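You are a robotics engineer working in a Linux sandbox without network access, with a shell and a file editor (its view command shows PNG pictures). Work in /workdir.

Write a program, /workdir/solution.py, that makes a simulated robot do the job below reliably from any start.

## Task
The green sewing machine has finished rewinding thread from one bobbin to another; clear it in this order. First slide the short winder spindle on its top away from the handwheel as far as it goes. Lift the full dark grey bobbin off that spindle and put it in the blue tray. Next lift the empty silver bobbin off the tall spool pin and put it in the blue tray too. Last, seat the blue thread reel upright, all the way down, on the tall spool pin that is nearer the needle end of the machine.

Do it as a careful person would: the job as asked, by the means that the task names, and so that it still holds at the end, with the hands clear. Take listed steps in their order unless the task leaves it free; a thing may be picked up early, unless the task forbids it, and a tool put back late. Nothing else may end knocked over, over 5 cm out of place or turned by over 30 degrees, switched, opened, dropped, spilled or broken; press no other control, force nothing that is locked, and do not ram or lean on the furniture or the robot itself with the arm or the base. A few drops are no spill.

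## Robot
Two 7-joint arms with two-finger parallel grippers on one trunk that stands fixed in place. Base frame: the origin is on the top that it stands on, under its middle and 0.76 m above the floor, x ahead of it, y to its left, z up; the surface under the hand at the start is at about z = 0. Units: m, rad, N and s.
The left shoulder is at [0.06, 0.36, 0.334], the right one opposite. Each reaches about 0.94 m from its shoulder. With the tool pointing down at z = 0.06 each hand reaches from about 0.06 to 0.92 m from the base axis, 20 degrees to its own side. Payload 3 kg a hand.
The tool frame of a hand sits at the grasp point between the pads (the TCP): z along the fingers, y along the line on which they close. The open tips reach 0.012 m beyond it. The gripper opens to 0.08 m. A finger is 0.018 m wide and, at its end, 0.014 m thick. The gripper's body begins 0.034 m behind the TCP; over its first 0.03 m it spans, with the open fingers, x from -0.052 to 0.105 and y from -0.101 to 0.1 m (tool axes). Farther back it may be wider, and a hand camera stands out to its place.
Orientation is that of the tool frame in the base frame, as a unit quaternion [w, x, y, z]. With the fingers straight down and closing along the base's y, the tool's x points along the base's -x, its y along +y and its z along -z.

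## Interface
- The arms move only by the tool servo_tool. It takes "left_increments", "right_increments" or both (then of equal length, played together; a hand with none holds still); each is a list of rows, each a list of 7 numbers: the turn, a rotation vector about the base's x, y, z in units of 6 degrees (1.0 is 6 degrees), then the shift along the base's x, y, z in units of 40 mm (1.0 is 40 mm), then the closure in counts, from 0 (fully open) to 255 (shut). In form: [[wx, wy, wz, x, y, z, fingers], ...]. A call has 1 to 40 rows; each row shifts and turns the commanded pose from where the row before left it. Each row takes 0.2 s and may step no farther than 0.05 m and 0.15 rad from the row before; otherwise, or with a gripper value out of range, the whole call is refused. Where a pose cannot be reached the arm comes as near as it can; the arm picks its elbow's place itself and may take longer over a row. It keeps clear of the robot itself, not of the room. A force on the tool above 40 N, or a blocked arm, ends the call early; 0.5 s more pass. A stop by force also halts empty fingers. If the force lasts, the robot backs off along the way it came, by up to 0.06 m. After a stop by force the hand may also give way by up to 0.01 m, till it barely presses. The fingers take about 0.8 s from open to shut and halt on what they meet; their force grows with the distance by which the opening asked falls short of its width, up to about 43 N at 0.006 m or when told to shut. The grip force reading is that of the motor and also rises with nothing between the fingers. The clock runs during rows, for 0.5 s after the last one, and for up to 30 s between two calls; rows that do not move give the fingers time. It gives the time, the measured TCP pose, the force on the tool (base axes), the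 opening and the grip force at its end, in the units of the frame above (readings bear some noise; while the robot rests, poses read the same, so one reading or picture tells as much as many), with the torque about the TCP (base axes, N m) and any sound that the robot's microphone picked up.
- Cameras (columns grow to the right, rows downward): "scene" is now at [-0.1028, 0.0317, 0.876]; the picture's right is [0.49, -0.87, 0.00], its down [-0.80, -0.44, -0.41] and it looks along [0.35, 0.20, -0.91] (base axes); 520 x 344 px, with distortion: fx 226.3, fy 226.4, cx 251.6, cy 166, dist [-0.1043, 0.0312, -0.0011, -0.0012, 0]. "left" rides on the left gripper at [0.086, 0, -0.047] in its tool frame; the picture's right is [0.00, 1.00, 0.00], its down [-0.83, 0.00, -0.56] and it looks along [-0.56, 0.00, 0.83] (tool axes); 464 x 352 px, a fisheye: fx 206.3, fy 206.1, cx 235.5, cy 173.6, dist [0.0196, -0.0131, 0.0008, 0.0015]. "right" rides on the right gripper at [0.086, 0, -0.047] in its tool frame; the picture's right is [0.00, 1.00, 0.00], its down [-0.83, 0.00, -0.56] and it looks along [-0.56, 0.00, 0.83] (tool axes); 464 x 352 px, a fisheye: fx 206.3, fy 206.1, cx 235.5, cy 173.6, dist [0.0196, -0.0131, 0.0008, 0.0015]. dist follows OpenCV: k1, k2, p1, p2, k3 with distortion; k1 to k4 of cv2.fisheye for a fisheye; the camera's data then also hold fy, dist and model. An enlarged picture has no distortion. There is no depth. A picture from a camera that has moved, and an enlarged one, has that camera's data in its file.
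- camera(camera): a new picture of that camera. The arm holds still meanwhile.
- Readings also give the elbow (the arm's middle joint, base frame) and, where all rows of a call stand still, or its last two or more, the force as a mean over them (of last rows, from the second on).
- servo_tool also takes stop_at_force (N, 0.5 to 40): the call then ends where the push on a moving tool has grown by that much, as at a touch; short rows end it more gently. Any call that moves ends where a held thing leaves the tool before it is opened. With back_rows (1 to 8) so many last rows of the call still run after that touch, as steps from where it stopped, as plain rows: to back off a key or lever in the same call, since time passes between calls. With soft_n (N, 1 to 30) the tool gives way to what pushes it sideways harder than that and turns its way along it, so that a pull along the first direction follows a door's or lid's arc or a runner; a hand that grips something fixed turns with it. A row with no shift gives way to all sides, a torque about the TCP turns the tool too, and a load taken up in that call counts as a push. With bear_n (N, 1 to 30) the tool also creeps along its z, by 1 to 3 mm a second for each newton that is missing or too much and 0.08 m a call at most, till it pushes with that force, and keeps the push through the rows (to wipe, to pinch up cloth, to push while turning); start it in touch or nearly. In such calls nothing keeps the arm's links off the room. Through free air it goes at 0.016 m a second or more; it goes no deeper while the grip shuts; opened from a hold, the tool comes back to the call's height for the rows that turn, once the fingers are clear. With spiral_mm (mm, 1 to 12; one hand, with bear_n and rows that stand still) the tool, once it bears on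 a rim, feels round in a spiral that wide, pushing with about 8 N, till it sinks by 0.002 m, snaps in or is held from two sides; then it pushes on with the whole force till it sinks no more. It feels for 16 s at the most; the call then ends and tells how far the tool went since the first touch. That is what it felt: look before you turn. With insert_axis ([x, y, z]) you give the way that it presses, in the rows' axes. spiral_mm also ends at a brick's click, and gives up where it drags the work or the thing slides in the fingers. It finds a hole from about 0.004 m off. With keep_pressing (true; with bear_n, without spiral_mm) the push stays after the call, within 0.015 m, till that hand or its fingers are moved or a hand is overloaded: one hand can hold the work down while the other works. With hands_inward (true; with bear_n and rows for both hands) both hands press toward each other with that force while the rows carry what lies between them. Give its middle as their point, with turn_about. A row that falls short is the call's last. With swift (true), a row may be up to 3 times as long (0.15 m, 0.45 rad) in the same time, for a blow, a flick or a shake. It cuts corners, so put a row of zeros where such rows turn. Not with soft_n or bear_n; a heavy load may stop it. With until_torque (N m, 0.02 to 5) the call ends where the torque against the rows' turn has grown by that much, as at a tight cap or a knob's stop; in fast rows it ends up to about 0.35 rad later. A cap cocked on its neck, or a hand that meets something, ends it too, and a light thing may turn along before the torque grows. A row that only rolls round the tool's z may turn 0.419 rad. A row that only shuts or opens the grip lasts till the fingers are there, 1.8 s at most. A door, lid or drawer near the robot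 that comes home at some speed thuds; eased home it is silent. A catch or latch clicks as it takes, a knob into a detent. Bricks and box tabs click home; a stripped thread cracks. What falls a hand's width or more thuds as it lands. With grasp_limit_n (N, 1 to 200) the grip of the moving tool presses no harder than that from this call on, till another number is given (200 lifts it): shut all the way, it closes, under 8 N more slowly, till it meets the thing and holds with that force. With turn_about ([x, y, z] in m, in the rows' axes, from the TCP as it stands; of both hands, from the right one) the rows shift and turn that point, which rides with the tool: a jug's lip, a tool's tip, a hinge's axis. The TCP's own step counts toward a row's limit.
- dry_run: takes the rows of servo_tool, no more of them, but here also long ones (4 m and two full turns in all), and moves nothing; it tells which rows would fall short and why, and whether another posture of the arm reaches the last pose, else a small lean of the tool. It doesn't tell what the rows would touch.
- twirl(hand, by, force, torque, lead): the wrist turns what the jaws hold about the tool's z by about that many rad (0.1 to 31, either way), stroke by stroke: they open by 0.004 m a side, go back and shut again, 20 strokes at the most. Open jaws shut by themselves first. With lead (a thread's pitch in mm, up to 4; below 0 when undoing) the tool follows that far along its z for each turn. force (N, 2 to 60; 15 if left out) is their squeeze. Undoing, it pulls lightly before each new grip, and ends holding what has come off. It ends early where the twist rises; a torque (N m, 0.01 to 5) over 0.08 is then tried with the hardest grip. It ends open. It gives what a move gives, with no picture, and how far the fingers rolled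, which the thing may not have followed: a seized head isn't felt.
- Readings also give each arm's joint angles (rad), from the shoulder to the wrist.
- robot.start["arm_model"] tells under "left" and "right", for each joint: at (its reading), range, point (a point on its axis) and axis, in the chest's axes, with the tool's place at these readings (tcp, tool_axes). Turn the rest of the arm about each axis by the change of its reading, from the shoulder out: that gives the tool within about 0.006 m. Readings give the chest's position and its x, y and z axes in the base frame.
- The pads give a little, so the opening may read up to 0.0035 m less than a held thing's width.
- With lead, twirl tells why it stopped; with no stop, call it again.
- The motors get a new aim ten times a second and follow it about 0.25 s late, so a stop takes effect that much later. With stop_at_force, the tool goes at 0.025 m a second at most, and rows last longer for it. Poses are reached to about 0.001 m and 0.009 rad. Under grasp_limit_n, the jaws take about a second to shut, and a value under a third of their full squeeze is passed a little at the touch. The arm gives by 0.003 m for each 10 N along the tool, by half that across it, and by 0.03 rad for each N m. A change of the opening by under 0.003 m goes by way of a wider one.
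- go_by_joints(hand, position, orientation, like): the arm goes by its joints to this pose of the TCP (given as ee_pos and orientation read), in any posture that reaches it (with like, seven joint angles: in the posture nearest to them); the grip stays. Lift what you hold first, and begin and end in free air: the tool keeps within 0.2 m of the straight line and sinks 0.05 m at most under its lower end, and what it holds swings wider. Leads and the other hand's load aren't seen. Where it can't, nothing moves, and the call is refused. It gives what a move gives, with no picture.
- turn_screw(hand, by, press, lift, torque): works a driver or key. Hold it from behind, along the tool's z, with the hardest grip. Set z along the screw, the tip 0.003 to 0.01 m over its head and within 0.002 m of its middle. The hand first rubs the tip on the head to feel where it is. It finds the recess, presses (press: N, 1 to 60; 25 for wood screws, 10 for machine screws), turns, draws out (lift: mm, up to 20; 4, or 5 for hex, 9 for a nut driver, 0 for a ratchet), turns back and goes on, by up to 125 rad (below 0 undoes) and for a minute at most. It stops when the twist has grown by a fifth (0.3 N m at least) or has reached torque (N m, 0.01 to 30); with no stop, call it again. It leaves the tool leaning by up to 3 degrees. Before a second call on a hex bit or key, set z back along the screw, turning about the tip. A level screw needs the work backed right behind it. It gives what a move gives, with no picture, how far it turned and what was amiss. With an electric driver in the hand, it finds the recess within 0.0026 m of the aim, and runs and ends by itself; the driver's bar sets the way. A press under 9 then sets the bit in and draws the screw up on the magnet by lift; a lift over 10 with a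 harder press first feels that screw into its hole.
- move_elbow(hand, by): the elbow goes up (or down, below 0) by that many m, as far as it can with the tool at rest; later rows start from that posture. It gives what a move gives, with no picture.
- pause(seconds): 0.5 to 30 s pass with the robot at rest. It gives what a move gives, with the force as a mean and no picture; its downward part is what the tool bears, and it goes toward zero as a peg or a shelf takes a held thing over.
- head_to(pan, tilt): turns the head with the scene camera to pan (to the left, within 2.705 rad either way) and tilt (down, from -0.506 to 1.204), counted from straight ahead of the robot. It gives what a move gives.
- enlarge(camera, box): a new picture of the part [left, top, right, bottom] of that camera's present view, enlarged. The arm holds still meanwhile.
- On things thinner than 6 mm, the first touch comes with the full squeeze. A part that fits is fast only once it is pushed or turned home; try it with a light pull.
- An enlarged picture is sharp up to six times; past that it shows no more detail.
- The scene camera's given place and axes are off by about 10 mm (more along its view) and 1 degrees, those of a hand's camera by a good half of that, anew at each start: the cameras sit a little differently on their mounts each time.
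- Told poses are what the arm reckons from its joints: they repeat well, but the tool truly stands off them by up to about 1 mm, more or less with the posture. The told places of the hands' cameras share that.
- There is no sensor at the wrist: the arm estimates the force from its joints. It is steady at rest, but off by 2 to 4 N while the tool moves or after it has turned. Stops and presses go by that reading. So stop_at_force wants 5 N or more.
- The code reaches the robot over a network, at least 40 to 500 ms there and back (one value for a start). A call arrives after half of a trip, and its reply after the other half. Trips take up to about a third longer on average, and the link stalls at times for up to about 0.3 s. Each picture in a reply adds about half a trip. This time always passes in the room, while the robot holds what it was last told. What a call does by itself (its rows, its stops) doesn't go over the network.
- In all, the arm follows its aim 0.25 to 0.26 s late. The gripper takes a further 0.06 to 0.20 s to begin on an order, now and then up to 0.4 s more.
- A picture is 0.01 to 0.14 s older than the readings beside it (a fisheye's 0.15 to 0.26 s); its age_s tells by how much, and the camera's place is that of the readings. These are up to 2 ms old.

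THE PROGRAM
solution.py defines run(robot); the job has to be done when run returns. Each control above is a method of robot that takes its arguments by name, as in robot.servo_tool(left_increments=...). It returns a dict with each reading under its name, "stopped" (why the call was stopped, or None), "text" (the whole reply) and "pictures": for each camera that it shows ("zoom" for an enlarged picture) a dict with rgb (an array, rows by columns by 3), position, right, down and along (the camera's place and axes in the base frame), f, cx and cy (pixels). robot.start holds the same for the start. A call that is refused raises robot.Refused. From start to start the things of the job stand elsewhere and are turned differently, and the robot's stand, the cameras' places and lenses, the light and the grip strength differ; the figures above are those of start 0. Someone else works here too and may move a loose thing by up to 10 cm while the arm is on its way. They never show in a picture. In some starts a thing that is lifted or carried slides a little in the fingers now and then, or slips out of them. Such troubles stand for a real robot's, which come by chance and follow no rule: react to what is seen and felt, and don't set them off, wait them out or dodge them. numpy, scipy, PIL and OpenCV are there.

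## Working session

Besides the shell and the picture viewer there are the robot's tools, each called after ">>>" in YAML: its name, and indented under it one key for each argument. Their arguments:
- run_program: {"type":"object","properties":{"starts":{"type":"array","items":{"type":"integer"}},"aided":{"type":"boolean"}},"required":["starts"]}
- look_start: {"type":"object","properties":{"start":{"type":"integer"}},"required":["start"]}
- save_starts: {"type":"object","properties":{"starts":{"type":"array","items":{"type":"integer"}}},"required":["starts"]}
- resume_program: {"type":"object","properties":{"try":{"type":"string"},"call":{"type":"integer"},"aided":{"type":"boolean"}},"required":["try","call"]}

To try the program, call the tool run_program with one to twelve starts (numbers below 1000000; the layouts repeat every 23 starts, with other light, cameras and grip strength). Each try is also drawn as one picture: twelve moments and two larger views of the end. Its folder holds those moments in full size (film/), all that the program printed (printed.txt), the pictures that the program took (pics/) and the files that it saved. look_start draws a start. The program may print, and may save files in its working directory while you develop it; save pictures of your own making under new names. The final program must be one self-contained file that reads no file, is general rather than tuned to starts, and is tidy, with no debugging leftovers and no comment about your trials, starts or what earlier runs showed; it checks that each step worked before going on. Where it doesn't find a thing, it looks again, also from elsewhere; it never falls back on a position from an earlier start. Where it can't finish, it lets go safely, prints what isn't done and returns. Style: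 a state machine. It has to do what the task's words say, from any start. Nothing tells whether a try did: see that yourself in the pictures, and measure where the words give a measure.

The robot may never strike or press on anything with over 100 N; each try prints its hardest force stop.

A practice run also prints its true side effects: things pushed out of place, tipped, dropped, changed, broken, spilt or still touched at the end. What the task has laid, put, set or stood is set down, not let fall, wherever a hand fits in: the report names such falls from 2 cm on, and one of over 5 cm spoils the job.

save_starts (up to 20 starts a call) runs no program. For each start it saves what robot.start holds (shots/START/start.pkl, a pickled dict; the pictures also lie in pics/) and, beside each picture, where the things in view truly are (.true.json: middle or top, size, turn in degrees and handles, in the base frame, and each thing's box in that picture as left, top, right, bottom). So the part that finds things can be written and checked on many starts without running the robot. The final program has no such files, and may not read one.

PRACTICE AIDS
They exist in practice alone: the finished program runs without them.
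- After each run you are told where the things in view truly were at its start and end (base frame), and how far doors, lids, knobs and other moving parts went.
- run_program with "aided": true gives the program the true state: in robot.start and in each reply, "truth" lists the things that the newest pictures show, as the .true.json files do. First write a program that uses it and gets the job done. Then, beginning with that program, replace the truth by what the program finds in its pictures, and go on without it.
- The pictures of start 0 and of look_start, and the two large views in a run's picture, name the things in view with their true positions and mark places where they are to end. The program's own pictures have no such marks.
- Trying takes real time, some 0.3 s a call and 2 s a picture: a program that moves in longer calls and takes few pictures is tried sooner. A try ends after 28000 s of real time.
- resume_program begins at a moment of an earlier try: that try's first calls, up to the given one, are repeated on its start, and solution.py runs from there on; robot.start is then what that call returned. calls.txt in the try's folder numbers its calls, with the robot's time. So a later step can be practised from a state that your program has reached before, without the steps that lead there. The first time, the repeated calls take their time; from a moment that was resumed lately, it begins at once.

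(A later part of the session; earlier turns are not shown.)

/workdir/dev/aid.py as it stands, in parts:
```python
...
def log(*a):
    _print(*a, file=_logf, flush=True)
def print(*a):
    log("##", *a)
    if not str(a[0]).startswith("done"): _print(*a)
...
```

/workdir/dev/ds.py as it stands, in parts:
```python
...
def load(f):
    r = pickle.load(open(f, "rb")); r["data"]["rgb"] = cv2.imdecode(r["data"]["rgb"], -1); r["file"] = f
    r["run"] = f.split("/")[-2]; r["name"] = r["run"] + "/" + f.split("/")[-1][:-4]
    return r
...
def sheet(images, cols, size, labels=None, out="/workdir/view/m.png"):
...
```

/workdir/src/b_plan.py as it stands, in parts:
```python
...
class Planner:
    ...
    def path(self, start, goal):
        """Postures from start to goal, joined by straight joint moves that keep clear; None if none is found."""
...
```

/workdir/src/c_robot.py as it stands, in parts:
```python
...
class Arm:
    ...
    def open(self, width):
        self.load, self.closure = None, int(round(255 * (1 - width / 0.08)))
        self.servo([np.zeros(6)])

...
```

```bash
cd /workdir; cat dev/aid.py dev/mk.sh dev/ds.py dev/v2.py; ls runs/019_start1 | head -80; cat runs/019_start1/printed.txt
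```

```text
# ---- development aids
import pickle, builtins, sys, time
_logf = open("log.txt", "w")
_print = builtins.print
def log(*a):
    _print(*a, file=_logf, flush=True)
def print(*a):
    log("##", *a)
    if not str(a[0]).startswith("done"): _print(*a)
np.set_printoptions(precision=4, suppress=True, linewidth=200)
TRUTH, LOG, KNOWN, NCALL = {}, [], set(), [0]
def _learn(reply):
    t = reply.get("truth")
    if t:
        things = t if isinstance(t, list) else t.get("things", [])
        for th in things:
            if th["name"] == "thread reel" and th["centre"][0] > .45 and th["centre"][1] > .5: continue
            if th["name"] == "bobbin" and not TRUTH.get("bobbin") is None and th is not [t for t in things if t["name"] == "bobbin"][0]:
                TRUTH["red bobbin"] = th; continue
            TRUTH[th["name"]] = th
_call = Link.call
def _call2(self, name, **a):
    NCALL[0] += 1
    try:
        r = _call(self, name, **a)
    except Setback as e:
        log("    REFUSED", str(e)[:200], np.round(a.get("like", 0), 2))
        raise
    _learn(r)
    extra = {k: v for k, v in r.items() if k not in KNOWN and not any(w in k for w in ("mean force", "joints allow", "times; it", "taken", "stopped in row", "every row"))}
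    stop = r.get("stopped")
    s = "right" if "right_increments" in a or a.get("hand") == "right" else "left"
    if stop or (extra and name != "dry_run"):
        log("   ", name, "t", r.get("t"), "at", r.get(s + "_ee_pos"), "F", r.get(s + "_ft_force"), "w", r.get(s + "_gripper_width"), "stopped", stop and ("touch" if "as much as was asked" in stop else stop[:160]), str(extra)[:200])
    if name == "go_by_joints":
        d = np.array(r[a["hand"] + "_joint angles"]) - a["like"]
        if np.abs(d).max() > 0.3: log("    joints off", np.round(a["like"], 2), np.round(d, 2))
    return r
Link.call = _call2
def _save(cls):
    inner = cls.picture
    def picture(self, data):
        p = inner(self, data)
        if cls is Camera and isinstance(self, HandCamera): return p
        f = sys._getframe(1)
        while f.f_code.co_name in ("wide", "zoom", "close_up", "picture", "<genexpr>"): f = f.f_back
        d = dict(data); d["rgb"] = cv2.imencode(".png", np.asarray(d["rgb"], np.uint8))[1]
        LOG.append(1); p.number = len(LOG)
        pickle.dump(dict(tag=f.f_code.co_name, data=d, readings={k: v for k, v in self.link.readings.items() if k != "pictures"}, truth=dict(TRUTH),
                         error=self.error.copy(), cast=self.cast, hand=p.hand), open(f"p{len(LOG):03d}_{f.f_code.co_name}.pkl", "wb"))
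        return p
    cls.picture = picture
_save(Camera); _save(HandCamera)
_SEEN = []
_fit = fit
def fit(*a, **k):
    r = _fit(*a, **k); _SEEN.append(round(float(r[1]), 2)); return r
def _short(r):
    if isinstance(r, Frame): return f"({r.x:.4f} {r.y:.4f} {r.yaw:.1f})"
    if isinstance(r, Reel): return f"{r.middle} {np.round(r.axis, 3)}"
    if isinstance(r, np.ndarray) and r.ndim == 2: return f"{len(r)} points"
    return r
def _watch(name):
    inner = globals()[name]
    def f(picture, *a, **k):
        _SEEN.clear(); t = time.process_time(); r = inner(picture, *a, **k)
        log(f"    p{getattr(picture, 'number', 0)} {name} ->", _short(r), _SEEN, f"{time.process_time() - t:.1f}s"); return r
    globals()[name] = f
for _n in [n for n in globals() if n.startswith("find_")] + ["mount_error", "tray_contents", "reel_height_on_pin"]: _watch(_n)
def _trace(name):
    inner = getattr(Job, name)
    def f(self, *a, **k):
        r = self.link.readings
        if name == "approach":
            res = inner(self, *a, **k)
            log(f"  [{r['t']}] approach {a[0].side}", res and f"{res.place} yaw {res.yaw:.0f} lean {res.lean} room {res.room:.3f} {np.round(res.entry, 2)}")
            return res
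        log(f"[{r['t']}] call {NCALL[0]} {name} w{r['left_gripper_width']}/{r['right_gripper_width']}")
        return inner(self, *a, **k)
    f.__name__ = name
    setattr(Job, name, f)
for _n in "approach survey regroup slide_winder take_bobbin retrieve_bobbin lift_bobbin stow_bobbin take_reel move_reel seat_reel press_reel_home withdraw give_up".split():
    if hasattr(Job, _n): _trace(_n)
_init = Link.__init__
def _init2(self, robot):
    pics = dict(robot.start.get("pictures", {}))
    last = {}
    for c in ("scene", "left", "right"):
        if c not in pics:
            r = robot.camera(camera=c); pics[c] = r["pictures"][c]; _learn(r)
    if "left_ee_pos" not in robot.start:
        last = robot.pause(seconds=0.5)
    _init(self, robot); self.readings.update(last); self.readings["pictures"] = pics
    KNOWN.update(self.readings.keys()); KNOWN.update(["truth", "stopped", "text", "pictures"]); _learn(robot.start)
Link.__init__ = _init2
#!/bin/bash
# usage: mk.sh [extra files]
cd /workdir; cat src/a_head.py src/b_plan.py src/c_robot.py src/d1_fit.py src/d2_see.py src/e_job.py "$@" > solution.py; python3 -m py_compile solution.py
"""dataset helpers"""
import glob, pickle, os, sys, importlib.util, numpy as np, cv2
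np.set_printoptions(precision=4, suppress=True, linewidth=170)
def lib(*names):
    ns = {}
    src = "".join(open(f"/workdir/src/{n}").read() for n in (names or [f for f in sorted(os.listdir("/workdir/src")) if f[0] in "abcd" and f.endswith(".py")]))
    open("/workdir/dev/_lib.py", "w").write(src)
    spec = importlib.util.spec_from_file_location("_lib", "/workdir/dev/_lib.py"); m = importlib.util.module_from_spec(spec); sys.modules["_lib"] = m; spec.loader.exec_module(m)
    return m
def load(f):
    r = pickle.load(open(f, "rb")); r["data"]["rgb"] = cv2.imdecode(r["data"]["rgb"], -1); r["file"] = f
    r["run"] = f.split("/")[-2]; r["name"] = r["run"] + "/" + f.split("/")[-1][:-4]
    return r
def files(tag, runs="01[678]_*"):
    out = []
    for pat in runs.split(","):
        out += sorted(glob.glob(f"/workdir/runs/{pat}/p*_{tag}.pkl"))
    return out
CASTS = {}
def cast(L, r):
    if "cast" in r: return r["cast"]
    n = int(r["run"].split("start")[1]); cam = "scene" if r["data"]["position"][2] > .8 else side(r)
    if (n, cam) not in CASTS:
        d = pickle.load(open(f"/workdir/shots/{n}/start.pkl", "rb"))["pictures"][cam]
        CASTS[n, cam] = L.Picture(d, *L.Camera.told(d)).colour_cast()
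    return CASTS[n, cam]
def pic(L, r, error=None, hand=False):
    d = r["data"]; pos, axes = np.array(d["position"]), np.array([d["right"], d["down"], d["along"]])
    if error is None: error = r.get("error", np.zeros(6))
    p = L.Picture(d, pos + error[3:] @ axes, L.Rotation.from_rotvec(error[:3]).as_matrix() @ axes, cast(L, r))
    if hand and pos[2] < .8:
        w = r["readings"][side(r) + "_gripper_width"]; p.hand = (*pose(L, r), w, bool(r["readings"][side(r) + "_grasp_force"] > 8 and w > .007))
    p.rgb = d["rgb"].astype(np.float32)
    return p
def side(r):
    p = np.array(r["data"]["position"])
    return min(("left", "right"), key=lambda s: np.linalg.norm(p - r["readings"][s + "_ee_pos"]))
def pose(L, r, s=None):
    s = s or side(r)
    return np.array(r["readings"][s + "_ee_pos"]), L.Rotation.from_quat(np.roll(r["readings"][s + "_orientation"], -1)).as_matrix()
def sheet(images, cols, size, labels=None, out="/workdir/view/m.png"):
    tiles = []
    for i, im in enumerate(images):
        im = np.clip(im, 0, 255).astype(np.uint8)
        if im.ndim == 2: im = np.dstack([im] * 3)
        k = size / max(im.shape[:2]); im = cv2.resize(im, None, fx=k, fy=k, interpolation=cv2.INTER_AREA if k < 1 else cv2.INTER_LINEAR)
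        tiles.append(np.ascontiguousarray(im))
    h, w = max(t.shape[0] for t in tiles), max(t.shape[1] for t in tiles)
    rows = (len(tiles) + cols - 1) // cols
    big = np.zeros((rows * (h + 2), cols * (w + 2), 3), np.uint8)
    for i, t in enumerate(tiles):
        if labels: cv2.putText(t, labels[i], (3, 12), 0, .4, (255, 0, 0), 1)
        y, x = i // cols * (h + 2), i % cols * (w + 2); big[y:y + t.shape[0], x:x + t.shape[1]] = t
    cv2.imwrite(out, big[..., ::-1])
def draw(p, *outlines, colour=(255, 0, 0)):
    im = np.ascontiguousarray(np.clip(p.rgb, 0, 255).astype(np.uint8)) if hasattr(p, "rgb") else p
    for o in outlines:
        for u in p.pixels(o[p.shows(o[:, :3]) & (o[:, 9] > 0), :3]):
            if np.abs(u).max() < 5000: cv2.circle(im, (int(round(u[0] * 8)), int(round(u[1] * 8))), 7, colour, -1, cv2.LINE_AA, 3)
    return im
def ortho(L, p, origin, u, v, half, res):
    t = np.arange(-half, half, res); g = np.stack(np.meshgrid(t, t), -1)
    return L.sample(p.rgb, p.pixels(origin + g[..., :1] * u + g[..., 1:] * v))
def pin(r):
    return np.array(r["truth"]["green sewing machine left spool pin"]["top"]) * (1, 1, 0)
import sys; sys.path.insert(0,'dev')
from ds import *
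tag, cols, size = sys.argv[1], int(sys.argv[2]), int(sys.argv[3])
runs = sys.argv[4] if len(sys.argv) > 4 else "01[678]_*"
nth = int(sys.argv[5]) if len(sys.argv) > 5 else None
fs = files(tag, runs)
if nth is not None:
    by = {}
    for f in fs: by.setdefault(f.split('/')[-2], []).append(f)
    fs = [v[nth] for v in by.values() if len(v) > max(nth, -nth - 1)]
rs=[load(f) for f in fs]
sheet([r['data']['rgb'] for r in rs], cols, size, [r['name'].replace('start','')[1:].split('_'+tag)[0] for r in rs])
print(len(rs))
calls.txt
film
film.png
log.txt
p001_look_for_machine.pkl
p002_calibrate.pkl
p003_look_for_machine.pkl
p004_look_for_machine.pkl
p005_table_views.pkl
p006_spot_reel.pkl
p007_grip_bobbin.pkl
p008_grip_bobbin.pkl
p009_slide_winder.pkl
p010_look_into_tray.pkl
p011_look_into_tray.pkl
p012_stow_bobbin.pkl
p013_look_into_tray.pkl
p014_look_into_tray.pkl
p015_grip_bobbin.pkl
p016_grip_bobbin.pkl
p017_look_into_tray.pkl
p018_look_into_tray.pkl
p019_stow_bobbin.pkl
p020_look_into_tray.pkl
p021_look_into_tray.pkl
p022_table_views.pkl
p023_spot_reel.pkl
p024_take_reel.pkl
p025_take_reel.pkl
p026_table_views.pkl
p027_spot_reel.pkl
p028_take_reel.pkl
p029_take_reel.pkl
p030_spot_reel.pkl
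p031_take_reel.pkl
p032_take_reel.pkl
p033_table_views.pkl
p034_spot_reel.pkl
p035_take_reel.pkl
p036_take_reel.pkl
p037_seat_reel.pkl
p038_seat_reel.pkl
p039_reel_height.pkl
pics
printed.txt
solution.py
```

>>> run_program:
  starts: [23,25,26,27,28,29,30,31]

```text
start 23: the program ran to its end; ended at 357 s after 187 calls; force stops 0; side effects: none; picture: runs/020_start23/film.png
truly, at the start (base frame, m): bobbin middle [0.362, 0.179, 0.287], turned 0.0 degrees; blue bobbin tray top [0.23, 0.02, 0.003], turned 85.0 degrees; empty bobbin middle [0.39, 0.352, 0.285], turned 0.0 degrees; thread reel middle [-0.037, 0.205, 0.028], turned 20.0 degrees; green sewing machine left spool pin top [0.39, 0.352, 0.279], turned -90.0 degrees; green sewing machine handwheel middle [0.37, 0.137, 0.218], turned to -0.0 degrees (shut 0.0, open 360.0); green sewing machine carry grip middle [0.368, 0.288, 0.28], turned to -0.0 degrees (shut 0.0, open 90.0); green sewing machine take-up lever middle [0.315, 0.458, 0.246], slid to 0.0 (shut 0.0, open 0.04); green sewing machine tension dial middle [0.315, 0.383, 0.228], turned to 60.0 degrees (shut 0.0, open 180.0); green sewing machine stitch length slider middle [0.314, 0.229, 0.223], slid to 0.022 (shut 0.0, open 0.033); green sewing machine plug middle [0.578, -0.03, 0.1], turned -90.0 degrees; green sewing machine presser foot lever middle [0.433, 0.442, 0.151], turned to 70.0 degrees (shut 0.0, open 70.0)
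truly, at the end (base frame, m): bobbin middle [0.246, 0.002, 0.01], turned 45.0 degrees; blue bobbin tray top [0.23, 0.02, 0.003], turned 85.0 degrees; empty bobbin middle [0.233, 0.039, 0.01], turned -35.0 degrees; thread reel middle [0.389, 0.352, 0.307], turned 35.0 degrees; green sewing machine left spool pin top [0.39, 0.352, 0.279], turned -90.0 degrees; green sewing machine presser foot lever middle [0.433, 0.442, 0.151], turned to 69.8 degrees (shut 0.0, open 70.0); lid middle [0.565, 0.64, 0.069], turned -90.0 degrees; green sewing machine tension dial middle [0.315, 0.383, 0.228], turned to 60.0 degrees (shut 0.0, open 180.0); green sewing machine carry grip middle [0.368, 0.288, 0.28], turned to -0.0 degrees (shut 0.0, open 90.0); thread cone middle [0.485, 0.67, 0.048], turned 0.0 degrees; button jar middle [0.565, 0.64, 0.037], turned -90.0 degrees
truly, parts that move: green sewing machine handwheel turns from 0 (shut) to 360 (open) degrees: -0 at the start, -0 to -0 on the way, -0 at the end; green sewing machine carry grip turns from 0 (shut) to 90 (open) degrees: -0 at the start, -0 to -0 on the way, -0 at the end; green sewing machine take-up lever slides from 0 (shut) to 40 (open) mm: 0 at the start, 0 to 0.6 on the way, 0.6 at the end; green sewing machine tension dial turns from 0 (shut) to 180 (open) degrees: 60 at the start, 60 to 60 on the way, 60 at the end; green sewing machine stitch length slider slides from 0 (shut) to 33 (open) mm: 22 at the start, 22 to 22 on the way, 22 at the end; green sewing machine presser foot lever turns from 0 (shut) to 70 (open) degrees: 70 at the start, 69.8 to 70 on the way, 69.8 at the end; green sewing machine presser foot slides from 0 (shut) to 7 (open) mm: 7 at the start, 7 to 7 on the way, 7 at the end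; green sewing machine stitch dial turns from 0 (shut) to 250 (open) degrees: 0 at the start, 0 to 0 on the way, 0 at the end
take_reel: the reel is no longer where it was

start 25: the program ran to its end; ended at 339 s after 176 calls; force stops 0; side effects: none; picture: runs/020_start25/film.png
truly, at the start (base frame, m): bobbin middle [0.362, 0.129, 0.287], turned 0.0 degrees; blue bobbin tray top [0.23, -0.03, 0.003], turned 85.0 degrees; empty bobbin middle [0.39, 0.302, 0.285], turned 0.0 degrees; thread reel middle [0.243, 0.238, 0.028], turned -73.0 degrees; green sewing machine left spool pin top [0.39, 0.302, 0.279], turned -90.0 degrees; green sewing machine carry grip middle [0.368, 0.238, 0.28], turned to -0.0 degrees (shut 0.0, open 90.0); green sewing machine handwheel middle [0.37, 0.087, 0.218], turned to -0.0 degrees (shut 0.0, open 360.0); green sewing machine stitch length slider middle [0.314, 0.179, 0.223], slid to 0.022 (shut 0.0, open 0.033); green sewing machine tension dial middle [0.315, 0.333, 0.228], turned to 60.0 degrees (shut 0.0, open 180.0); green sewing machine stitch dial middle [0.31, 0.174, 0.135], turned to 0.0 degrees (shut 0.0, open 250.0); green sewing machine middle [0.367, 0.286, 0.172], turned -90.0 degrees
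truly, at the end (base frame, m): bobbin middle [0.246, -0.049, 0.01], turned 84.0 degrees; blue bobbin tray top [0.23, -0.031, 0.003], turned 85.0 degrees; empty bobbin middle [0.234, -0.013, 0.01], turned -35.0 degrees; thread reel middle [0.39, 0.302, 0.307], turned 77.0 degrees; green sewing machine left spool pin top [0.39, 0.302, 0.279], turned -90.0 degrees; lid middle [0.565, 0.59, 0.069], turned -90.0 degrees; green sewing machine presser foot lever middle [0.433, 0.392, 0.151], turned to 69.8 degrees (shut 0.0, open 70.0); thread cone middle [0.485, 0.62, 0.048], turned 0.0 degrees; button jar middle [0.565, 0.59, 0.037], turned -90.0 degrees; green sewing machine tension dial middle [0.316, 0.333, 0.228], turned to 60.0 degrees (shut 0.0, open 180.0); green sewing machine carry grip middle [0.368, 0.238, 0.28], turned to -0.0 degrees (shut 0.0, open 90.0); thread reel middle [0.545, 0.71, 0.028], turned 0.0 degrees
truly, parts that move: green sewing machine carry grip turns from 0 (shut) to 90 (open) degrees: -0 at the start, -0 to -0 on the way, -0 at the end; green sewing machine handwheel turns from 0 (shut) to 360 (open) degrees: -0 at the start, -0 to -0 on the way, 0 at the end; green sewing machine stitch length slider slides from 0 (shut) to 33 (open) mm: 22 at the start, 22 to 22 on the way, 22 at the end; green sewing machine tension dial turns from 0 (shut) to 180 (open) degrees: 60 at the start, 60 to 60 on the way, 60 at the end; green sewing machine stitch dial turns from 0 (shut) to 250 (open) degrees: 0 at the start, 0 to 0 on the way, 0 at the end; green sewing machine reverse lever slides from 0 (shut) to 12 (open) mm: -0 at the start, -0 to -0 on the way, -0 at the end; green sewing machine bobbin cover slides from 0 (shut) to 27 (open) mm: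 0 at the start, 0 to 0 on the way, 0 at the end; green sewing machine bobbin winder slides from 0 (shut) to 11 (open) mm: 11 at the start, -0 to 11 on the way, 0 at the end

start 26: the program ran to its end; ended at 273 s after 166 calls; force stops 0; side effects: none; picture: runs/020_start26/film.png
truly, at the start (base frame, m): bobbin middle [0.312, 0.229, 0.287], turned 0.0 degrees; blue bobbin tray top [0.18, 0.07, 0.003], turned 85.0 degrees; empty bobbin middle [0.34, 0.402, 0.285], turned 0.0 degrees; thread reel middle [0.017, 0.162, 0.028], turned -81.0 degrees; green sewing machine left spool pin top [0.34, 0.402, 0.279], turned -90.0 degrees; green sewing machine carry grip middle [0.318, 0.338, 0.28], turned to -0.0 degrees (shut 0.0, open 90.0); green sewing machine tension dial middle [0.265, 0.433, 0.228], turned to 60.0 degrees (shut 0.0, open 180.0); green sewing machine handwheel middle [0.32, 0.187, 0.218], turned to -0.0 degrees (shut 0.0, open 360.0); green sewing machine presser foot lever middle [0.383, 0.492, 0.151], turned to 70.0 degrees (shut 0.0, open 70.0)
truly, at the end (base frame, m): bobbin middle [0.199, 0.052, 0.01], turned 121.0 degrees; blue bobbin tray top [0.185, 0.069, 0.003], turned 85.0 degrees; empty bobbin middle [0.191, 0.085, 0.01], turned -5.0 degrees; thread reel middle [0.34, 0.403, 0.307], turned -67.0 degrees; green sewing machine left spool pin top [0.34, 0.402, 0.279], turned -90.0 degrees; green sewing machine presser foot lever middle [0.383, 0.492, 0.151], turned to 69.8 degrees (shut 0.0, open 70.0); green sewing machine carry grip middle [0.318, 0.338, 0.28], turned to -0.0 degrees (shut 0.0, open 90.0); lid middle [0.515, 0.69, 0.069], turned -90.0 degrees; green sewing machine tension dial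 middle [0.265, 0.433, 0.228], turned to 60.0 degrees (shut 0.0, open 180.0); green sewing machine needle bar middle [0.297, 0.49, 0.131], slid to 0.0005 (shut 0.0, open 0.028); button jar middle [0.515, 0.69, 0.037], turned -90.0 degrees; green sewing machine presser foot middle [0.31, 0.494, 0.111], slid to 0.007 (shut 0.0, open 0.007)
truly, parts that move: green sewing machine carry grip turns from 0 (shut) to 90 (open) degrees: -0 at the start, -0 to -0 on the way, -0 at the end; green sewing machine tension dial turns from 0 (shut) to 180 (open) degrees: 60 at the start, 60 to 60 on the way, 60 at the end; green sewing machine handwheel turns from 0 (shut) to 360 (open) degrees: -0 at the start, -0 to -0 on the way, -0 at the end; green sewing machine presser foot lever turns from 0 (shut) to 70 (open) degrees: 70 at the start, 69.8 to 70 on the way, 69.8 at the end; green sewing machine stitch length slider slides from 0 (shut) to 33 (open) mm: 22 at the start, 22 to 22 on the way, 22 at the end; green sewing machine stitch dial turns from 0 (shut) to 250 (open) degrees: 0 at the start, 0 to 0 on the way, 0 at the end; green sewing machine reverse lever slides from 0 (shut) to 12 (open) mm: -0 at the start, -0 to -0 on the way, -0 at the end; green sewing machine bobbin cover slides from 0 (shut) to 27 (open) mm: 0 at the start, 0 to 0 on the way, 0 at the end

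start 27: the program ran to its end; ended at 240 s after 153 calls; force stops 0; side effects: none; picture: runs/020_start27/film.png
truly, at the start (base frame, m): bobbin middle [0.362, 0.179, 0.287], turned 0.0 degrees; blue bobbin tray top [0.23, 0.02, 0.003], turned 85.0 degrees; empty bobbin middle [0.39, 0.352, 0.285], turned 0.0 degrees; thread reel middle [0.356, 0.073, 0.028], turned -147.0 degrees; green sewing machine left spool pin top [0.39, 0.352, 0.279], turned -90.0 degrees; green sewing machine carry grip middle [0.368, 0.288, 0.28], turned to -0.0 degrees (shut 0.0, open 90.0); green sewing machine tension dial middle [0.315, 0.383, 0.228], turned to 60.0 degrees (shut 0.0, open 180.0); green sewing machine handwheel middle [0.37, 0.137, 0.218], turned to -0.0 degrees (shut 0.0, open 360.0); green sewing machine stitch length slider middle [0.314, 0.229, 0.223], slid to 0.022 (shut 0.0, open 0.033)
truly, at the end (base frame, m): bobbin middle [0.227, 0.038, 0.01], turned -32.0 degrees; blue bobbin tray top [0.23, 0.02, 0.003], turned 85.0 degrees; empty bobbin middle [0.242, -0.003, 0.01], turned 29.0 degrees; thread reel middle [0.39, 0.353, 0.307], turned -64.0 degrees; green sewing machine left spool pin top [0.39, 0.352, 0.279], turned -90.0 degrees; green sewing machine presser foot lever middle [0.433, 0.442, 0.151], turned to 69.8 degrees (shut 0.0, open 70.0); lid middle [0.565, 0.64, 0.069], turned -90.0 degrees; green sewing machine tension dial middle [0.316, 0.383, 0.228], turned to 60.0 degrees (shut 0.0, open 180.0); green sewing machine carry grip middle [0.368, 0.288, 0.28], turned to -0.0 degrees (shut 0.0, open 90.0); thread cone middle [0.485, 0.67, 0.048], turned 0.0 degrees; button jar middle [0.565, 0.64, 0.037], turned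 -90.0 degrees; green sewing machine presser foot middle [0.36, 0.444, 0.111], slid to 0.007 (shut 0.0, open 0.007)
truly, parts that move: green sewing machine carry grip turns from 0 (shut) to 90 (open) degrees: -0 at the start, -0 to -0 on the way, -0 at the end; green sewing machine tension dial turns from 0 (shut) to 180 (open) degrees: 60 at the start, 60 to 60 on the way, 60 at the end; green sewing machine handwheel turns from 0 (shut) to 360 (open) degrees: -0 at the start, -0 to -0 on the way, -0 at the end; green sewing machine stitch length slider slides from 0 (shut) to 33 (open) mm: 22 at the start, 22 to 22 on the way, 22 at the end; green sewing machine stitch dial turns from 0 (shut) to 250 (open) degrees: 0 at the start, 0 to 0 on the way, 0 at the end; green sewing machine reverse lever slides from 0 (shut) to 12 (open) mm: -0 at the start, -0 to -0 on the way, -0 at the end; green sewing machine bobbin cover slides from 0 (shut) to 27 (open) mm: 0 at the start, 0 to 0 on the way, 0 at the end; green sewing machine bobbin winder slides from 0 (shut) to 11 (open) mm: 11 at the start, -0 to 11 on the way, -0 at the end

start 28: the program ran to its end; ended at 322 s after 163 calls; force stops 0; side effects: none; picture: runs/020_start28/film.png
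truly, at the start (base frame, m): bobbin middle [0.362, 0.129, 0.287], turned 0.0 degrees; blue bobbin tray top [0.23, -0.03, 0.003], turned 85.0 degrees; empty bobbin middle [0.39, 0.302, 0.285], turned 0.0 degrees; thread reel middle [0.252, 0.097, 0.028], turned -129.0 degrees; green sewing machine left spool pin top [0.39, 0.302, 0.279], turned -90.0 degrees; green sewing machine carry grip middle [0.368, 0.238, 0.28], turned to -0.0 degrees (shut 0.0, open 90.0); green sewing machine tension dial middle [0.315, 0.333, 0.228], turned to 60.0 degrees (shut 0.0, open 180.0); green sewing machine handwheel middle [0.37, 0.087, 0.218], turned to -0.0 degrees (shut 0.0, open 360.0); green sewing machine stitch length slider middle [0.314, 0.179, 0.223], slid to 0.022 (shut 0.0, open 0.033); green sewing machine presser foot lever middle [0.433, 0.392, 0.151], turned to 70.0 degrees (shut 0.0, open 70.0); green sewing machine middle [0.367, 0.286, 0.172], turned -90.0 degrees
truly, at the end (base frame, m): green sewing machine bobbin winder middle [0.362, 0.14, 0.278], slid to 0.0 (shut 0.0, open 0.011); bobbin middle [0.249, -0.049, 0.01], turned 85.0 degrees; blue bobbin tray top [0.23, -0.03, 0.003], turned 85.0 degrees; empty bobbin middle [0.237, -0.012, 0.01], turned -34.0 degrees; thread reel middle [0.389, 0.302, 0.307], turned 66.0 degrees; green sewing machine left spool pin top [0.39, 0.302, 0.279], turned -90.0 degrees; lid middle [0.565, 0.59, 0.069], turned -90.0 degrees; green sewing machine presser foot lever middle [0.433, 0.392, 0.151], turned to 69.8 degrees (shut 0.0, open 70.0); thread cone middle [0.485, 0.62, 0.048], turned 0.0 degrees; button jar middle [0.565, 0.59, 0.037], turned -90.0 degrees; green sewing machine tension dial middle [0.316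, 0.333, 0.228], turned to 60.0 degrees (shut 0.0, open 180.0); green sewing machine needle bar middle [0.347, 0.39, 0.131], slid to 0.0007 (shut 0.0, open 0.028); green sewing machine carry grip middle [0.368, 0.238, 0.28], turned to -0.0 degrees (shut 0.0, open 90.0); thread reel middle [0.545, 0.71, 0.028], turned 0.0 degrees
truly, parts that move: green sewing machine carry grip turns from 0 (shut) to 90 (open) degrees: -0 at the start, -0 to -0 on the way, -0 at the end; green sewing machine tension dial turns from 0 (shut) to 180 (open) degrees: 60 at the start, 60 to 60 on the way, 60 at the end; green sewing machine handwheel turns from 0 (shut) to 360 (open) degrees: -0 at the start, -0 to -0 on the way, 0 at the end; green sewing machine stitch length slider slides from 0 (shut) to 33 (open) mm: 22 at the start, 22 to 22 on the way, 22 at the end; green sewing machine presser foot lever turns from 0 (shut) to 70 (open) degrees: 70 at the start, 69.8 to 70 on the way, 69.8 at the end; green sewing machine stitch dial turns from 0 (shut) to 250 (open) degrees: 0 at the start, 0 to 0 on the way, 0 at the end; green sewing machine reverse lever slides from 0 (shut) to 12 (open) mm: -0 at the start, -0 to -0 on the way, -0 at the end; green sewing machine bobbin cover slides from 0 (shut) to 27 (open) mm: 0 at the start, 0 to 0 on the way, 0 at the end

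start 29: the program ran to its end; ended at 193 s after 130 calls; force stops 0; side effects: none; picture: runs/020_start29/film.png
truly, at the start (base frame, m): bobbin middle [0.362, 0.129, 0.287], turned 0.0 degrees; blue bobbin tray top [0.23, -0.03, 0.003], turned 85.0 degrees; empty bobbin middle [0.39, 0.302, 0.285], turned 0.0 degrees; thread reel middle [0.191, 0.078, 0.028], turned 143.0 degrees; green sewing machine left spool pin top [0.39, 0.302, 0.279], turned -90.0 degrees; green sewing machine handwheel middle [0.37, 0.087, 0.218], turned to -0.0 degrees (shut 0.0, open 360.0); green sewing machine carry grip middle [0.368, 0.238, 0.28], turned to -0.0 degrees (shut 0.0, open 90.0); green sewing machine tension dial middle [0.315, 0.333, 0.228], turned to 60.0 degrees (shut 0.0, open 180.0); green sewing machine stitch length slider middle [0.314, 0.179, 0.223], slid to 0.022 (shut 0.0, open 0.033); green sewing machine presser foot lever middle [0.433, 0.392, 0.151], turned to 70.0 degrees (shut 0.0, open 70.0)
truly, at the end (base frame, m): bobbin middle [0.245, -0.048, 0.01], turned 44.0 degrees; blue bobbin tray top [0.23, -0.03, 0.003], turned 85.0 degrees; empty bobbin middle [0.233, -0.009, 0.01], turned 5.0 degrees; thread reel middle [0.39, 0.302, 0.307], turned -109.0 degrees; green sewing machine left spool pin top [0.39, 0.302, 0.279], turned -90.0 degrees; lid middle [0.565, 0.59, 0.069], turned -90.0 degrees; green sewing machine presser foot lever middle [0.433, 0.392, 0.151], turned to 69.8 degrees (shut 0.0, open 70.0); thread cone middle [0.485, 0.62, 0.048], turned 0.0 degrees; button jar middle [0.565, 0.59, 0.037], turned -90.0 degrees; green sewing machine tension dial middle [0.315, 0.333, 0.228], turned to 60.0 degrees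 (shut 0.0, open 180.0); green sewing machine carry grip middle [0.368, 0.238, 0.28], turned to -0.0 degrees (shut 0.0, open 90.0); thread reel middle [0.545, 0.71, 0.028], turned 0.0 degrees
truly, parts that move: green sewing machine handwheel turns from 0 (shut) to 360 (open) degrees: -0 at the start, -0 to -0 on the way, -0 at the end; green sewing machine carry grip turns from 0 (shut) to 90 (open) degrees: -0 at the start, -0 to -0 on the way, -0 at the end; green sewing machine tension dial turns from 0 (shut) to 180 (open) degrees: 60 at the start, 60 to 60 on the way, 60 at the end; green sewing machine stitch length slider slides from 0 (shut) to 33 (open) mm: 22 at the start, 22 to 22 on the way, 22 at the end; green sewing machine presser foot lever turns from 0 (shut) to 70 (open) degrees: 70 at the start, 69.8 to 70 on the way, 69.8 at the end; green sewing machine stitch dial turns from 0 (shut) to 250 (open) degrees: 0 at the start, 0 to 0 on the way, 0 at the end; green sewing machine reverse lever slides from 0 (shut) to 12 (open) mm: -0 at the start, -0 to -0 on the way, -0 at the end; green sewing machine bobbin cover slides from 0 (shut) to 27 (open) mm: 0 at the start, 0 to 0 on the way, 0 at the end

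start 30: the program ran to its end; ended at 254 s after 142 calls; force stops 0; side effects: none; picture: runs/020_start30/film.png
truly, at the start (base frame, m): bobbin middle [0.362, 0.229, 0.287], turned 0.0 degrees; blue bobbin tray top [0.23, 0.07, 0.003], turned 85.0 degrees; empty bobbin middle [0.39, 0.402, 0.285], turned 0.0 degrees; thread reel middle [0.203, 0.194, 0.028], turned -51.0 degrees; green sewing machine left spool pin top [0.39, 0.402, 0.279], turned -90.0 degrees; green sewing machine handwheel middle [0.37, 0.187, 0.218], turned to -0.0 degrees (shut 0.0, open 360.0); green sewing machine carry grip middle [0.368, 0.338, 0.28], turned to -0.0 degrees (shut 0.0, open 90.0); green sewing machine stitch length slider middle [0.314, 0.279, 0.223], slid to 0.022 (shut 0.0, open 0.033); green sewing machine tension dial middle [0.315, 0.433, 0.228], turned to 60.0 degrees (shut 0.0, open 180.0); green sewing machine run button middle [0.318, 0.433, 0.203], slid to -0.0 (shut 0.0, open 0.003)
truly, at the end (base frame, m): bobbin middle [0.247, 0.051, 0.01], turned 109.0 degrees; blue bobbin tray top [0.231, 0.07, 0.003], turned 85.0 degrees; empty bobbin middle [0.234, 0.088, 0.01], turned 6.0 degrees; thread reel middle [0.39, 0.402, 0.307], turned 67.0 degrees; green sewing machine left spool pin top [0.39, 0.402, 0.279], turned -90.0 degrees; green sewing machine presser foot lever middle [0.433, 0.492, 0.151], turned to 69.8 degrees (shut 0.0, open 70.0); green sewing machine carry grip middle [0.368, 0.338, 0.28], turned to -0.0 degrees (shut 0.0, open 90.0); green sewing machine tension dial middle [0.315, 0.433, 0.228], turned to 60.0 degrees (shut 0.0, open 180.0); lid middle [0.565, 0.69, 0.069], turned -90.0 degrees; green sewing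 machine presser foot middle [0.36, 0.494, 0.111], slid to 0.007 (shut 0.0, open 0.007); button jar middle [0.565, 0.69, 0.037], turned -90.0 degrees; thread cone middle [0.485, 0.72, 0.048], turned 0.0 degrees; green sewing machine winder shaft middle [0.362, 0.24, 0.283], turned to 9.6 degrees (shut 0.0, open 360.0); green sewing machine middle [0.367, 0.386, 0.172], turned -90.0 degrees
truly, parts that move: green sewing machine handwheel turns from 0 (shut) to 360 (open) degrees: -0 at the start, -0 to -0 on the way, -0 at the end; green sewing machine carry grip turns from 0 (shut) to 90 (open) degrees: -0 at the start, -0 to -0 on the way, -0 at the end; green sewing machine stitch length slider slides from 0 (shut) to 33 (open) mm: 22 at the start, 22 to 22 on the way, 22 at the end; green sewing machine tension dial turns from 0 (shut) to 180 (open) degrees: 60 at the start, 60 to 60 on the way, 60 at the end; green sewing machine run button slides from 0 (shut) to 3 (open) mm: -0 at the start, -0 to -0 on the way, -0 at the end; green sewing machine presser foot lever turns from 0 (shut) to 70 (open) degrees: 70 at the start, 69.8 to 70 on the way, 69.8 at the end; green sewing machine presser foot slides from 0 (shut) to 7 (open) mm: 7 at the start, 7 to 7 on the way, 7 at the end; green sewing machine stitch dial turns from 0 (shut) to 250 (open) degrees: 0 at the start, 0 to 0 on the way, 0 at the end
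stow_bobbin: the tray is not where it was

start 31: the program ran to its end; ended at 218 s after 126 calls; force stops 0; side effects: none; picture: runs/020_start31/film.png
truly, at the start (base frame, m): bobbin middle [0.362, 0.129, 0.287], turned 0.0 degrees; blue bobbin tray top [0.23, -0.03, 0.003], turned 85.0 degrees; empty bobbin middle [0.39, 0.302, 0.285], turned 0.0 degrees; thread reel middle [0.086, 0.093, 0.028], turned -35.0 degrees; green sewing machine left spool pin top [0.39, 0.302, 0.279], turned -90.0 degrees; green sewing machine handwheel middle [0.37, 0.087, 0.218], turned to -0.0 degrees (shut 0.0, open 360.0); green sewing machine carry grip middle [0.368, 0.238, 0.28], turned to -0.0 degrees (shut 0.0, open 90.0); green sewing machine stitch length slider middle [0.314, 0.179, 0.223], slid to 0.022 (shut 0.0, open 0.033); green sewing machine tension dial middle [0.315, 0.333, 0.228], turned to 60.0 degrees (shut 0.0, open 180.0)
truly, at the end (base frame, m): bobbin middle [0.246, -0.047, 0.01], turned 85.0 degrees; blue bobbin tray top [0.23, -0.03, 0.003], turned 85.0 degrees; empty bobbin middle [0.234, -0.01, 0.01], turned -35.0 degrees; thread reel middle [0.389, 0.302, 0.307], turned -60.0 degrees; green sewing machine left spool pin top [0.39, 0.302, 0.279], turned -90.0 degrees; lid middle [0.565, 0.59, 0.069], turned -90.0 degrees; green sewing machine presser foot lever middle [0.433, 0.392, 0.151], turned to 69.8 degrees (shut 0.0, open 70.0); thread cone middle [0.485, 0.62, 0.048], turned 0.0 degrees; button jar middle [0.565, 0.59, 0.037], turned -90.0 degrees; green sewing machine tension dial middle [0.315, 0.333, 0.228], turned to 60.0 degrees (shut 0.0, open 180.0); green sewing machine carry grip middle [0.368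, 0.238, 0.28], turned to -0.0 degrees (shut 0.0, open 90.0); thread reel middle [0.545, 0.71, 0.028], turned 0.0 degrees
truly, parts that move: green sewing machine handwheel turns from 0 (shut) to 360 (open) degrees: -0 at the start, -0 to -0 on the way, -0 at the end; green sewing machine carry grip turns from 0 (shut) to 90 (open) degrees: -0 at the start, -0 to -0 on the way, -0 at the end; green sewing machine stitch length slider slides from 0 (shut) to 33 (open) mm: 22 at the start, 22 to 22 on the way, 22 at the end; green sewing machine tension dial turns from 0 (shut) to 180 (open) degrees: 60 at the start, 60 to 60 on the way, 60 at the end; green sewing machine stitch dial turns from 0 (shut) to 250 (open) degrees: 0 at the start, 0 to 0 on the way, 0 at the end; green sewing machine presser foot slides from 0 (shut) to 7 (open) mm: 7 at the start, 7 to 7 on the way, 7 at the end; green sewing machine reverse lever slides from 0 (shut) to 12 (open) mm: -0 at the start, -0 to -0 on the way, -0 at the end; green sewing machine bobbin cover slides from 0 (shut) to 27 (open) mm: 0 at the start, 0 to 0 on the way, 0 at the end
```

```bash
cd /workdir; cat > dev/lg.py <<'EOF'
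"""compact log summary: lg.py RUNGLOB"""
import sys, glob, re
for d in sorted(glob.glob(f"/workdir/runs/{sys.argv[1]}")):
    try: L = open(d + "/log.txt").read().splitlines()
    except FileNotFoundError: continue
    states, notes, low = [], [], {}
    for l in L:
        m = re.match(r"\[([\d.]+)\] call (\d+) (\w+)", l)
        if m:
            if m[3] not in ("lift_bobbin",): states.append(f"{m[3].split('_')[0]}@{float(m[1]):.0f}/{m[2]}")
            continue
        if l.startswith("##"):
            if not l.startswith("## done"): notes.append(l)
            continue
        m = re.match(r"\s+p(\d+) (\w+) -> (.*) (\[[^\[]*\]) ([\d.]+)s", l)
        if m:
            seen = eval(m[4])
            if m[3].startswith("None"): notes.append(f"p{m[1]} {m[2]} None {seen}")
            elif seen: low[m[2]] = min(low.get(m[2], 1), max(seen))
            continue
        if "approach" in l:
            m = re.search(r"room ([-\d.]+)", l)
            if not m or float(m[1]) < 0.008 or "right" in l: notes.append(l.strip()[:100])
            continue
        if "stopped touch" in l and "heard" not in l: continue
        if "'heard': 'click'" in l: continue
        notes.append(l.strip()[:230])
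    print("==", d.split("/")[-1], " ".join(states))
    print("   low:", " ".join(f"{k.replace('find_','')}={v}" for k, v in low.items()))
    for n in notes: print("   ", n)
EOF
python3 dev/lg.py '020_*'
```

```text
== 020_start23 survey@0/0 slide@20/15 stow@50/31 take@78/51 stow@104/66 take@131/86 move@201/108 take@222/116 regroup@244/135 survey@260/137 take@278/150 seat@314/166 press@347/180 withdraw@351/185
   low: mount_error=0.9 deck=0.82 tray=0.83 reel=0.56 bobbin=0.65 felt=0.88 held_reel=0.99 reel_height_on_pin=0.98
    p16 find_reel None [0.46, 0.47, 0.39]
    [139.9] approach left None
    [139.9] approach left None
    [183.7] approach right [-0.0367  0.2058  0.044 ] yaw -55 lean 45.0 room 0.025 [1.22 0.47 0.54 2.16 2
    [212.7] approach right [0.34  0.04  0.044] yaw -90 lean 45.0 room 0.038 [0.75 0.25 0.17 2.48 2.06 0.
    p28 find_reel None [0.12]
    p30 find_reel None [0.2, 0.11, 0.3]
    p31 find_reel None [0.12, 0.3, 0.36]
    p32 find_reel None [0.24, 0.3, 0.19]
    p33 find_reel None [0.22, 0.19, 0.34]
    p34 find_reel None [0.15, 0.44]
    p35 find_reel None [0.16, 0.56, 0.56]
    ## take_reel: the reel is no longer where it was
    p38 reel_height_on_pin None [0.23, 0.17, 0.19, 0.17, 0.23]
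    servo_tool t 343.1 at [0.3906, 0.3519, 0.3236] F [-0.5, 1.5, -0.2] w 0.0281 stopped None {'the left tool went since the first touch': [0.0012, -0.0004, -0.064]}
== 020_start25 survey@0/0 slide@27/18 stow@59/34 take@91/54 stow@117/68 take@146/88 move@208/114 take@245/126 seat@296/154 press@328/169 withdraw@333/174
   low: mount_error=0.89 deck=0.82 tray=0.97 reel=0.71 bobbin=0.6 felt=0.88 held_reel=0.97 reel_height_on_pin=1
    p10 find_reel None [0.59, 0.41]
    p17 find_reel None [0.54]
    [180.5] approach right [0.2414 0.2294 0.044 ] yaw -144 lean 60.0 room 0.016 [ 0.99  0.52  0.4   2.17
    [193.8] approach right [0.2423 0.2384 0.044 ] yaw -142 lean 60.0 room 0.012 [ 0.93  0.55  0.46  2.14
    [235.8] approach right [ 0.32  -0.02   0.044] yaw -50 lean 60.0 room 0.030 [0.21 0.33 0.37 2.48 1.19
    p30 find_reel None [0.21]
    p32 find_reel None [0.25, 0.42]
== 020_start26 survey@0/0 slide@19/14 stow@47/30 take@89/60 stow@114/75 take@144/98 move@189/119 take@208/127 seat@237/145 press@264/160 withdraw@267/164
   low: mount_error=0.78 deck=0.8 tray=0.71 reel=0.56 bobbin=0.52 felt=0.84 held_reel=0.99 reel_height_on_pin=0.98
    p19 find_reel None [0.36, 0.53]
    [173.8] approach right [0.0177 0.1644 0.044 ] yaw 45 lean 15.0 room 0.024 [ 0.5   0.82  1.12  2.13 -
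    [199.8] approach right [0.28  0.04  0.044] yaw 30 lean 15.0 room 0.031 [-0.15  0.62  1.13  2.35 -0.6
== 020_start27 survey@0/0 slide@19/15 stow@45/31 take@70/53 stow@92/68 take@119/89 move@159/107 take@175/114 seat@204/131 press@234/147 withdraw@236/151
   low: mount_error=0.85 deck=0.81 tray=0.69 reel=0.89 bobbin=0.65 felt=0.88 held_reel=0.99 reel_height_on_pin=0.9
    servo_tool t 229.7 at [0.3912, 0.3518, 0.3224] F [-0.1, 3.3, 2.9] w 0.0271 stopped None {'the left tool went since the first touch': [0.0002, 0.0012, -0.0637]}
== 020_start28 survey@0/0 slide@24/16 stow@59/32 take@96/56 stow@123/70 take@154/90 move@209/112 take@238/122 seat@275/141 press@311/156 withdraw@316/161
   low: mount_error=0.87 deck=0.8 tray=0.93 reel=0.74 bobbin=0.68 felt=0.88 held_reel=0.97 reel_height_on_pin=1
    p4 find_tray None [0.59, 0.5]
    p6 find_reel None [0.35, 0.22]
    [190.2] approach right [0.2534 0.0986 0.044 ] yaw -182 lean 60.0 room 0.021 [ 0.97  0.43  0.49  2.34
    [228.1] approach right [ 0.32  -0.02   0.044] yaw -50 lean 60.0 room 0.030 [0.3  0.32 0.28 2.48 1.21
    servo_tool t 306.5 at [0.3894, 0.3021, 0.3231] F [-2.2, 0.2, 9.6] w 0.0265 stopped None {'the left tool went since the first touch': [-0.0011, -0.0001, -0.0638]}
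== 020_start29 survey@0/0 slide@22/18 stow@50/34 take@77/54 stow@99/69 take@124/89 seat@157/108 press@184/123 withdraw@188/128
   low: mount_error=0.76 deck=0.83 tray=0.89 reel=0.88 bobbin=0.69 felt=0.91 held_reel=0.97 reel_height_on_pin=0.94
== 020_start30 survey@0/0 slide@26/18 stow@58/34 regroup@64/39 survey@70/41 stow@76/46 take@116/67 stow@142/81 take@172/101 seat@212/120 press@245/136 withdraw@250/141
   low: mount_error=0.86 deck=0.83 tray=0.86 reel=0.87 bobbin=0.72 felt=0.91 held_reel=0.99 reel_height_on_pin=0.98
    p10 find_tray None [0.56, 0.32]
    ## stow_bobbin: the tray is not where it was
== 020_start31 survey@0/0 slide@19/14 stow@50/30 take@80/50 stow@105/64 take@134/84 seat@176/104 press@211/120 withdraw@215/125
   low: mount_error=0.84 deck=0.79 tray=0.8 reel=0.88 bobbin=0.69 felt=0.88 held_reel=0.95 reel_height_on_pin=0.88
    servo_tool t 206.5 at [0.3905, 0.302, 0.3228] F [-3.1, -0.2, 10.0] w 0.0275 stopped None {'the left tool went since the first touch': [0.0005, -0.0004, -0.0638]}
```

```bash
cd /workdir; cat > dev/v3.py <<'EOF'
"""v3.py COLS SIZE run:pnum ..."""
import sys; sys.path.insert(0,'dev')
from ds import *
cols, size = int(sys.argv[1]), int(sys.argv[2])
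rs = []
for a in sys.argv[3:]:
    run, ns = a.split(":")
    for n in ns.split(","):
        rs.append(load(glob.glob(f"/workdir/runs/{run}/p{int(n):03d}_*.pkl")[0]))
sheet([r['data']['rgb'] for r in rs], cols, size, [r['name'].replace('start','')[1:26] for r in rs])
EOF
python3 dev/v3.py 4 380 020_start23:27,28,29,37 020_start28:4,5 020_start30:10 020_start25:30; sed -n '/take_reel/,$p' runs/020_start23/log.txt | cut -c1-160 | sed -n 10,40p
```

```text
  [212.7] approach right [0.34  0.04  0.044] yaw -90 lean 45.0 room 0.038 [0.75 0.25 0.17 2.48 2.06 0.47 0.51]
    servo_tool t 218.2 at [0.3396, 0.0406, 0.0448] F [-0.8, 1.3, 0.7] w 0.0267 stopped touch {}
[221.9] call 116 take_reel w0.0265/0.0477
    p27 find_reel -> [0.3396 0.0442 0.028 ] [0. 0. 1.] [0.98] 0.4s
  [242.4] approach left [0.3396 0.0442 0.044 ] yaw -50 lean 35.0 room 0.026 [-0.19  0.7   1.07  2.17 -0.55  1.35  0.43]
    p28 find_reel -> None [0.12] 0.8s
    p30 find_reel -> None [0.2, 0.11, 0.3] 1.1s
    p31 find_reel -> None [0.12, 0.3, 0.36] 1.5s
    p32 find_reel -> None [0.24, 0.3, 0.19] 1.4s
    p33 find_reel -> None [0.22, 0.19, 0.34] 1.7s
    p34 find_reel -> None [0.15, 0.44] 1.2s
    p35 find_reel -> None [0.16, 0.56, 0.56] 1.8s
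## take_reel: the reel is no longer where it was
[243.5] call 135 regroup w0.0464/0.0477
[260.4] call 137 survey w0.0464/0.0477
    p36 find_machine -> [0.3453 0.3269 0.23  ] [] 0.0s
  [272.7] approach left [0.3903 0.3269 0.46  ] yaw 0 lean 34.0 room 0.103 [-0.94 -0.49  0.81  2.03  0.21  2.05 -0.25]
    p37 find_deck -> (0.3887 0.3513 -0.1) [0.82] 0.9s
    p38 reel_height_on_pin -> None [0.23, 0.17, 0.19, 0.17, 0.23] 1.3s
    p39 find_tray -> (0.2297 0.0217 -5.0) [1.0] 0.6s
    p40 find_reel -> [ 0.3253 -0.0434  0.028 ] [0. 0. 1.] [0.98] 0.6s
[277.7] call 150 take_reel w0.0464/0.0477
    p42 find_reel -> [ 0.3252 -0.0435  0.028 ] [0. 0. 1.] [0.99] 0.9s
  [301.5] approach left [ 0.3252 -0.0435  0.044 ] yaw -60 lean 25.0 room 0.039 [-0.01  0.75  1.06  2.08 -0.66  1.26  0.43]
    p43 find_reel -> [ 0.3249 -0.0449  0.028 ] [0. 0. 1.] [0.98] 0.8s
    p44 find_reel -> [ 0.3251 -0.0449  0.028 ] [0. 0. 1.] [0.92] 0.5s
[314.3] call 166 seat_reel w0.0283/0.0477
  [321.4] approach left [0.3887 0.3513 0.323 ] yaw -0 lean 25.0 room 0.017 [-0.22 -0.44  0.21  2.26  0.06  1.75 -0.06]
    p45 find_felt -> [0.3898 0.352  0.279 ] [0.88] 0.2s
    p46 find_held_reel -> [0.4236 0.3506 0.3899] [-0.001  0.003  1.   ] [0.97, 0.99] 1.6s
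    servo_tool t 331.0 at [0.3893, 0.3524, 0.3878] F [-0.3, 1.2, 0.3] w 0.0283 stopped touch {}
```

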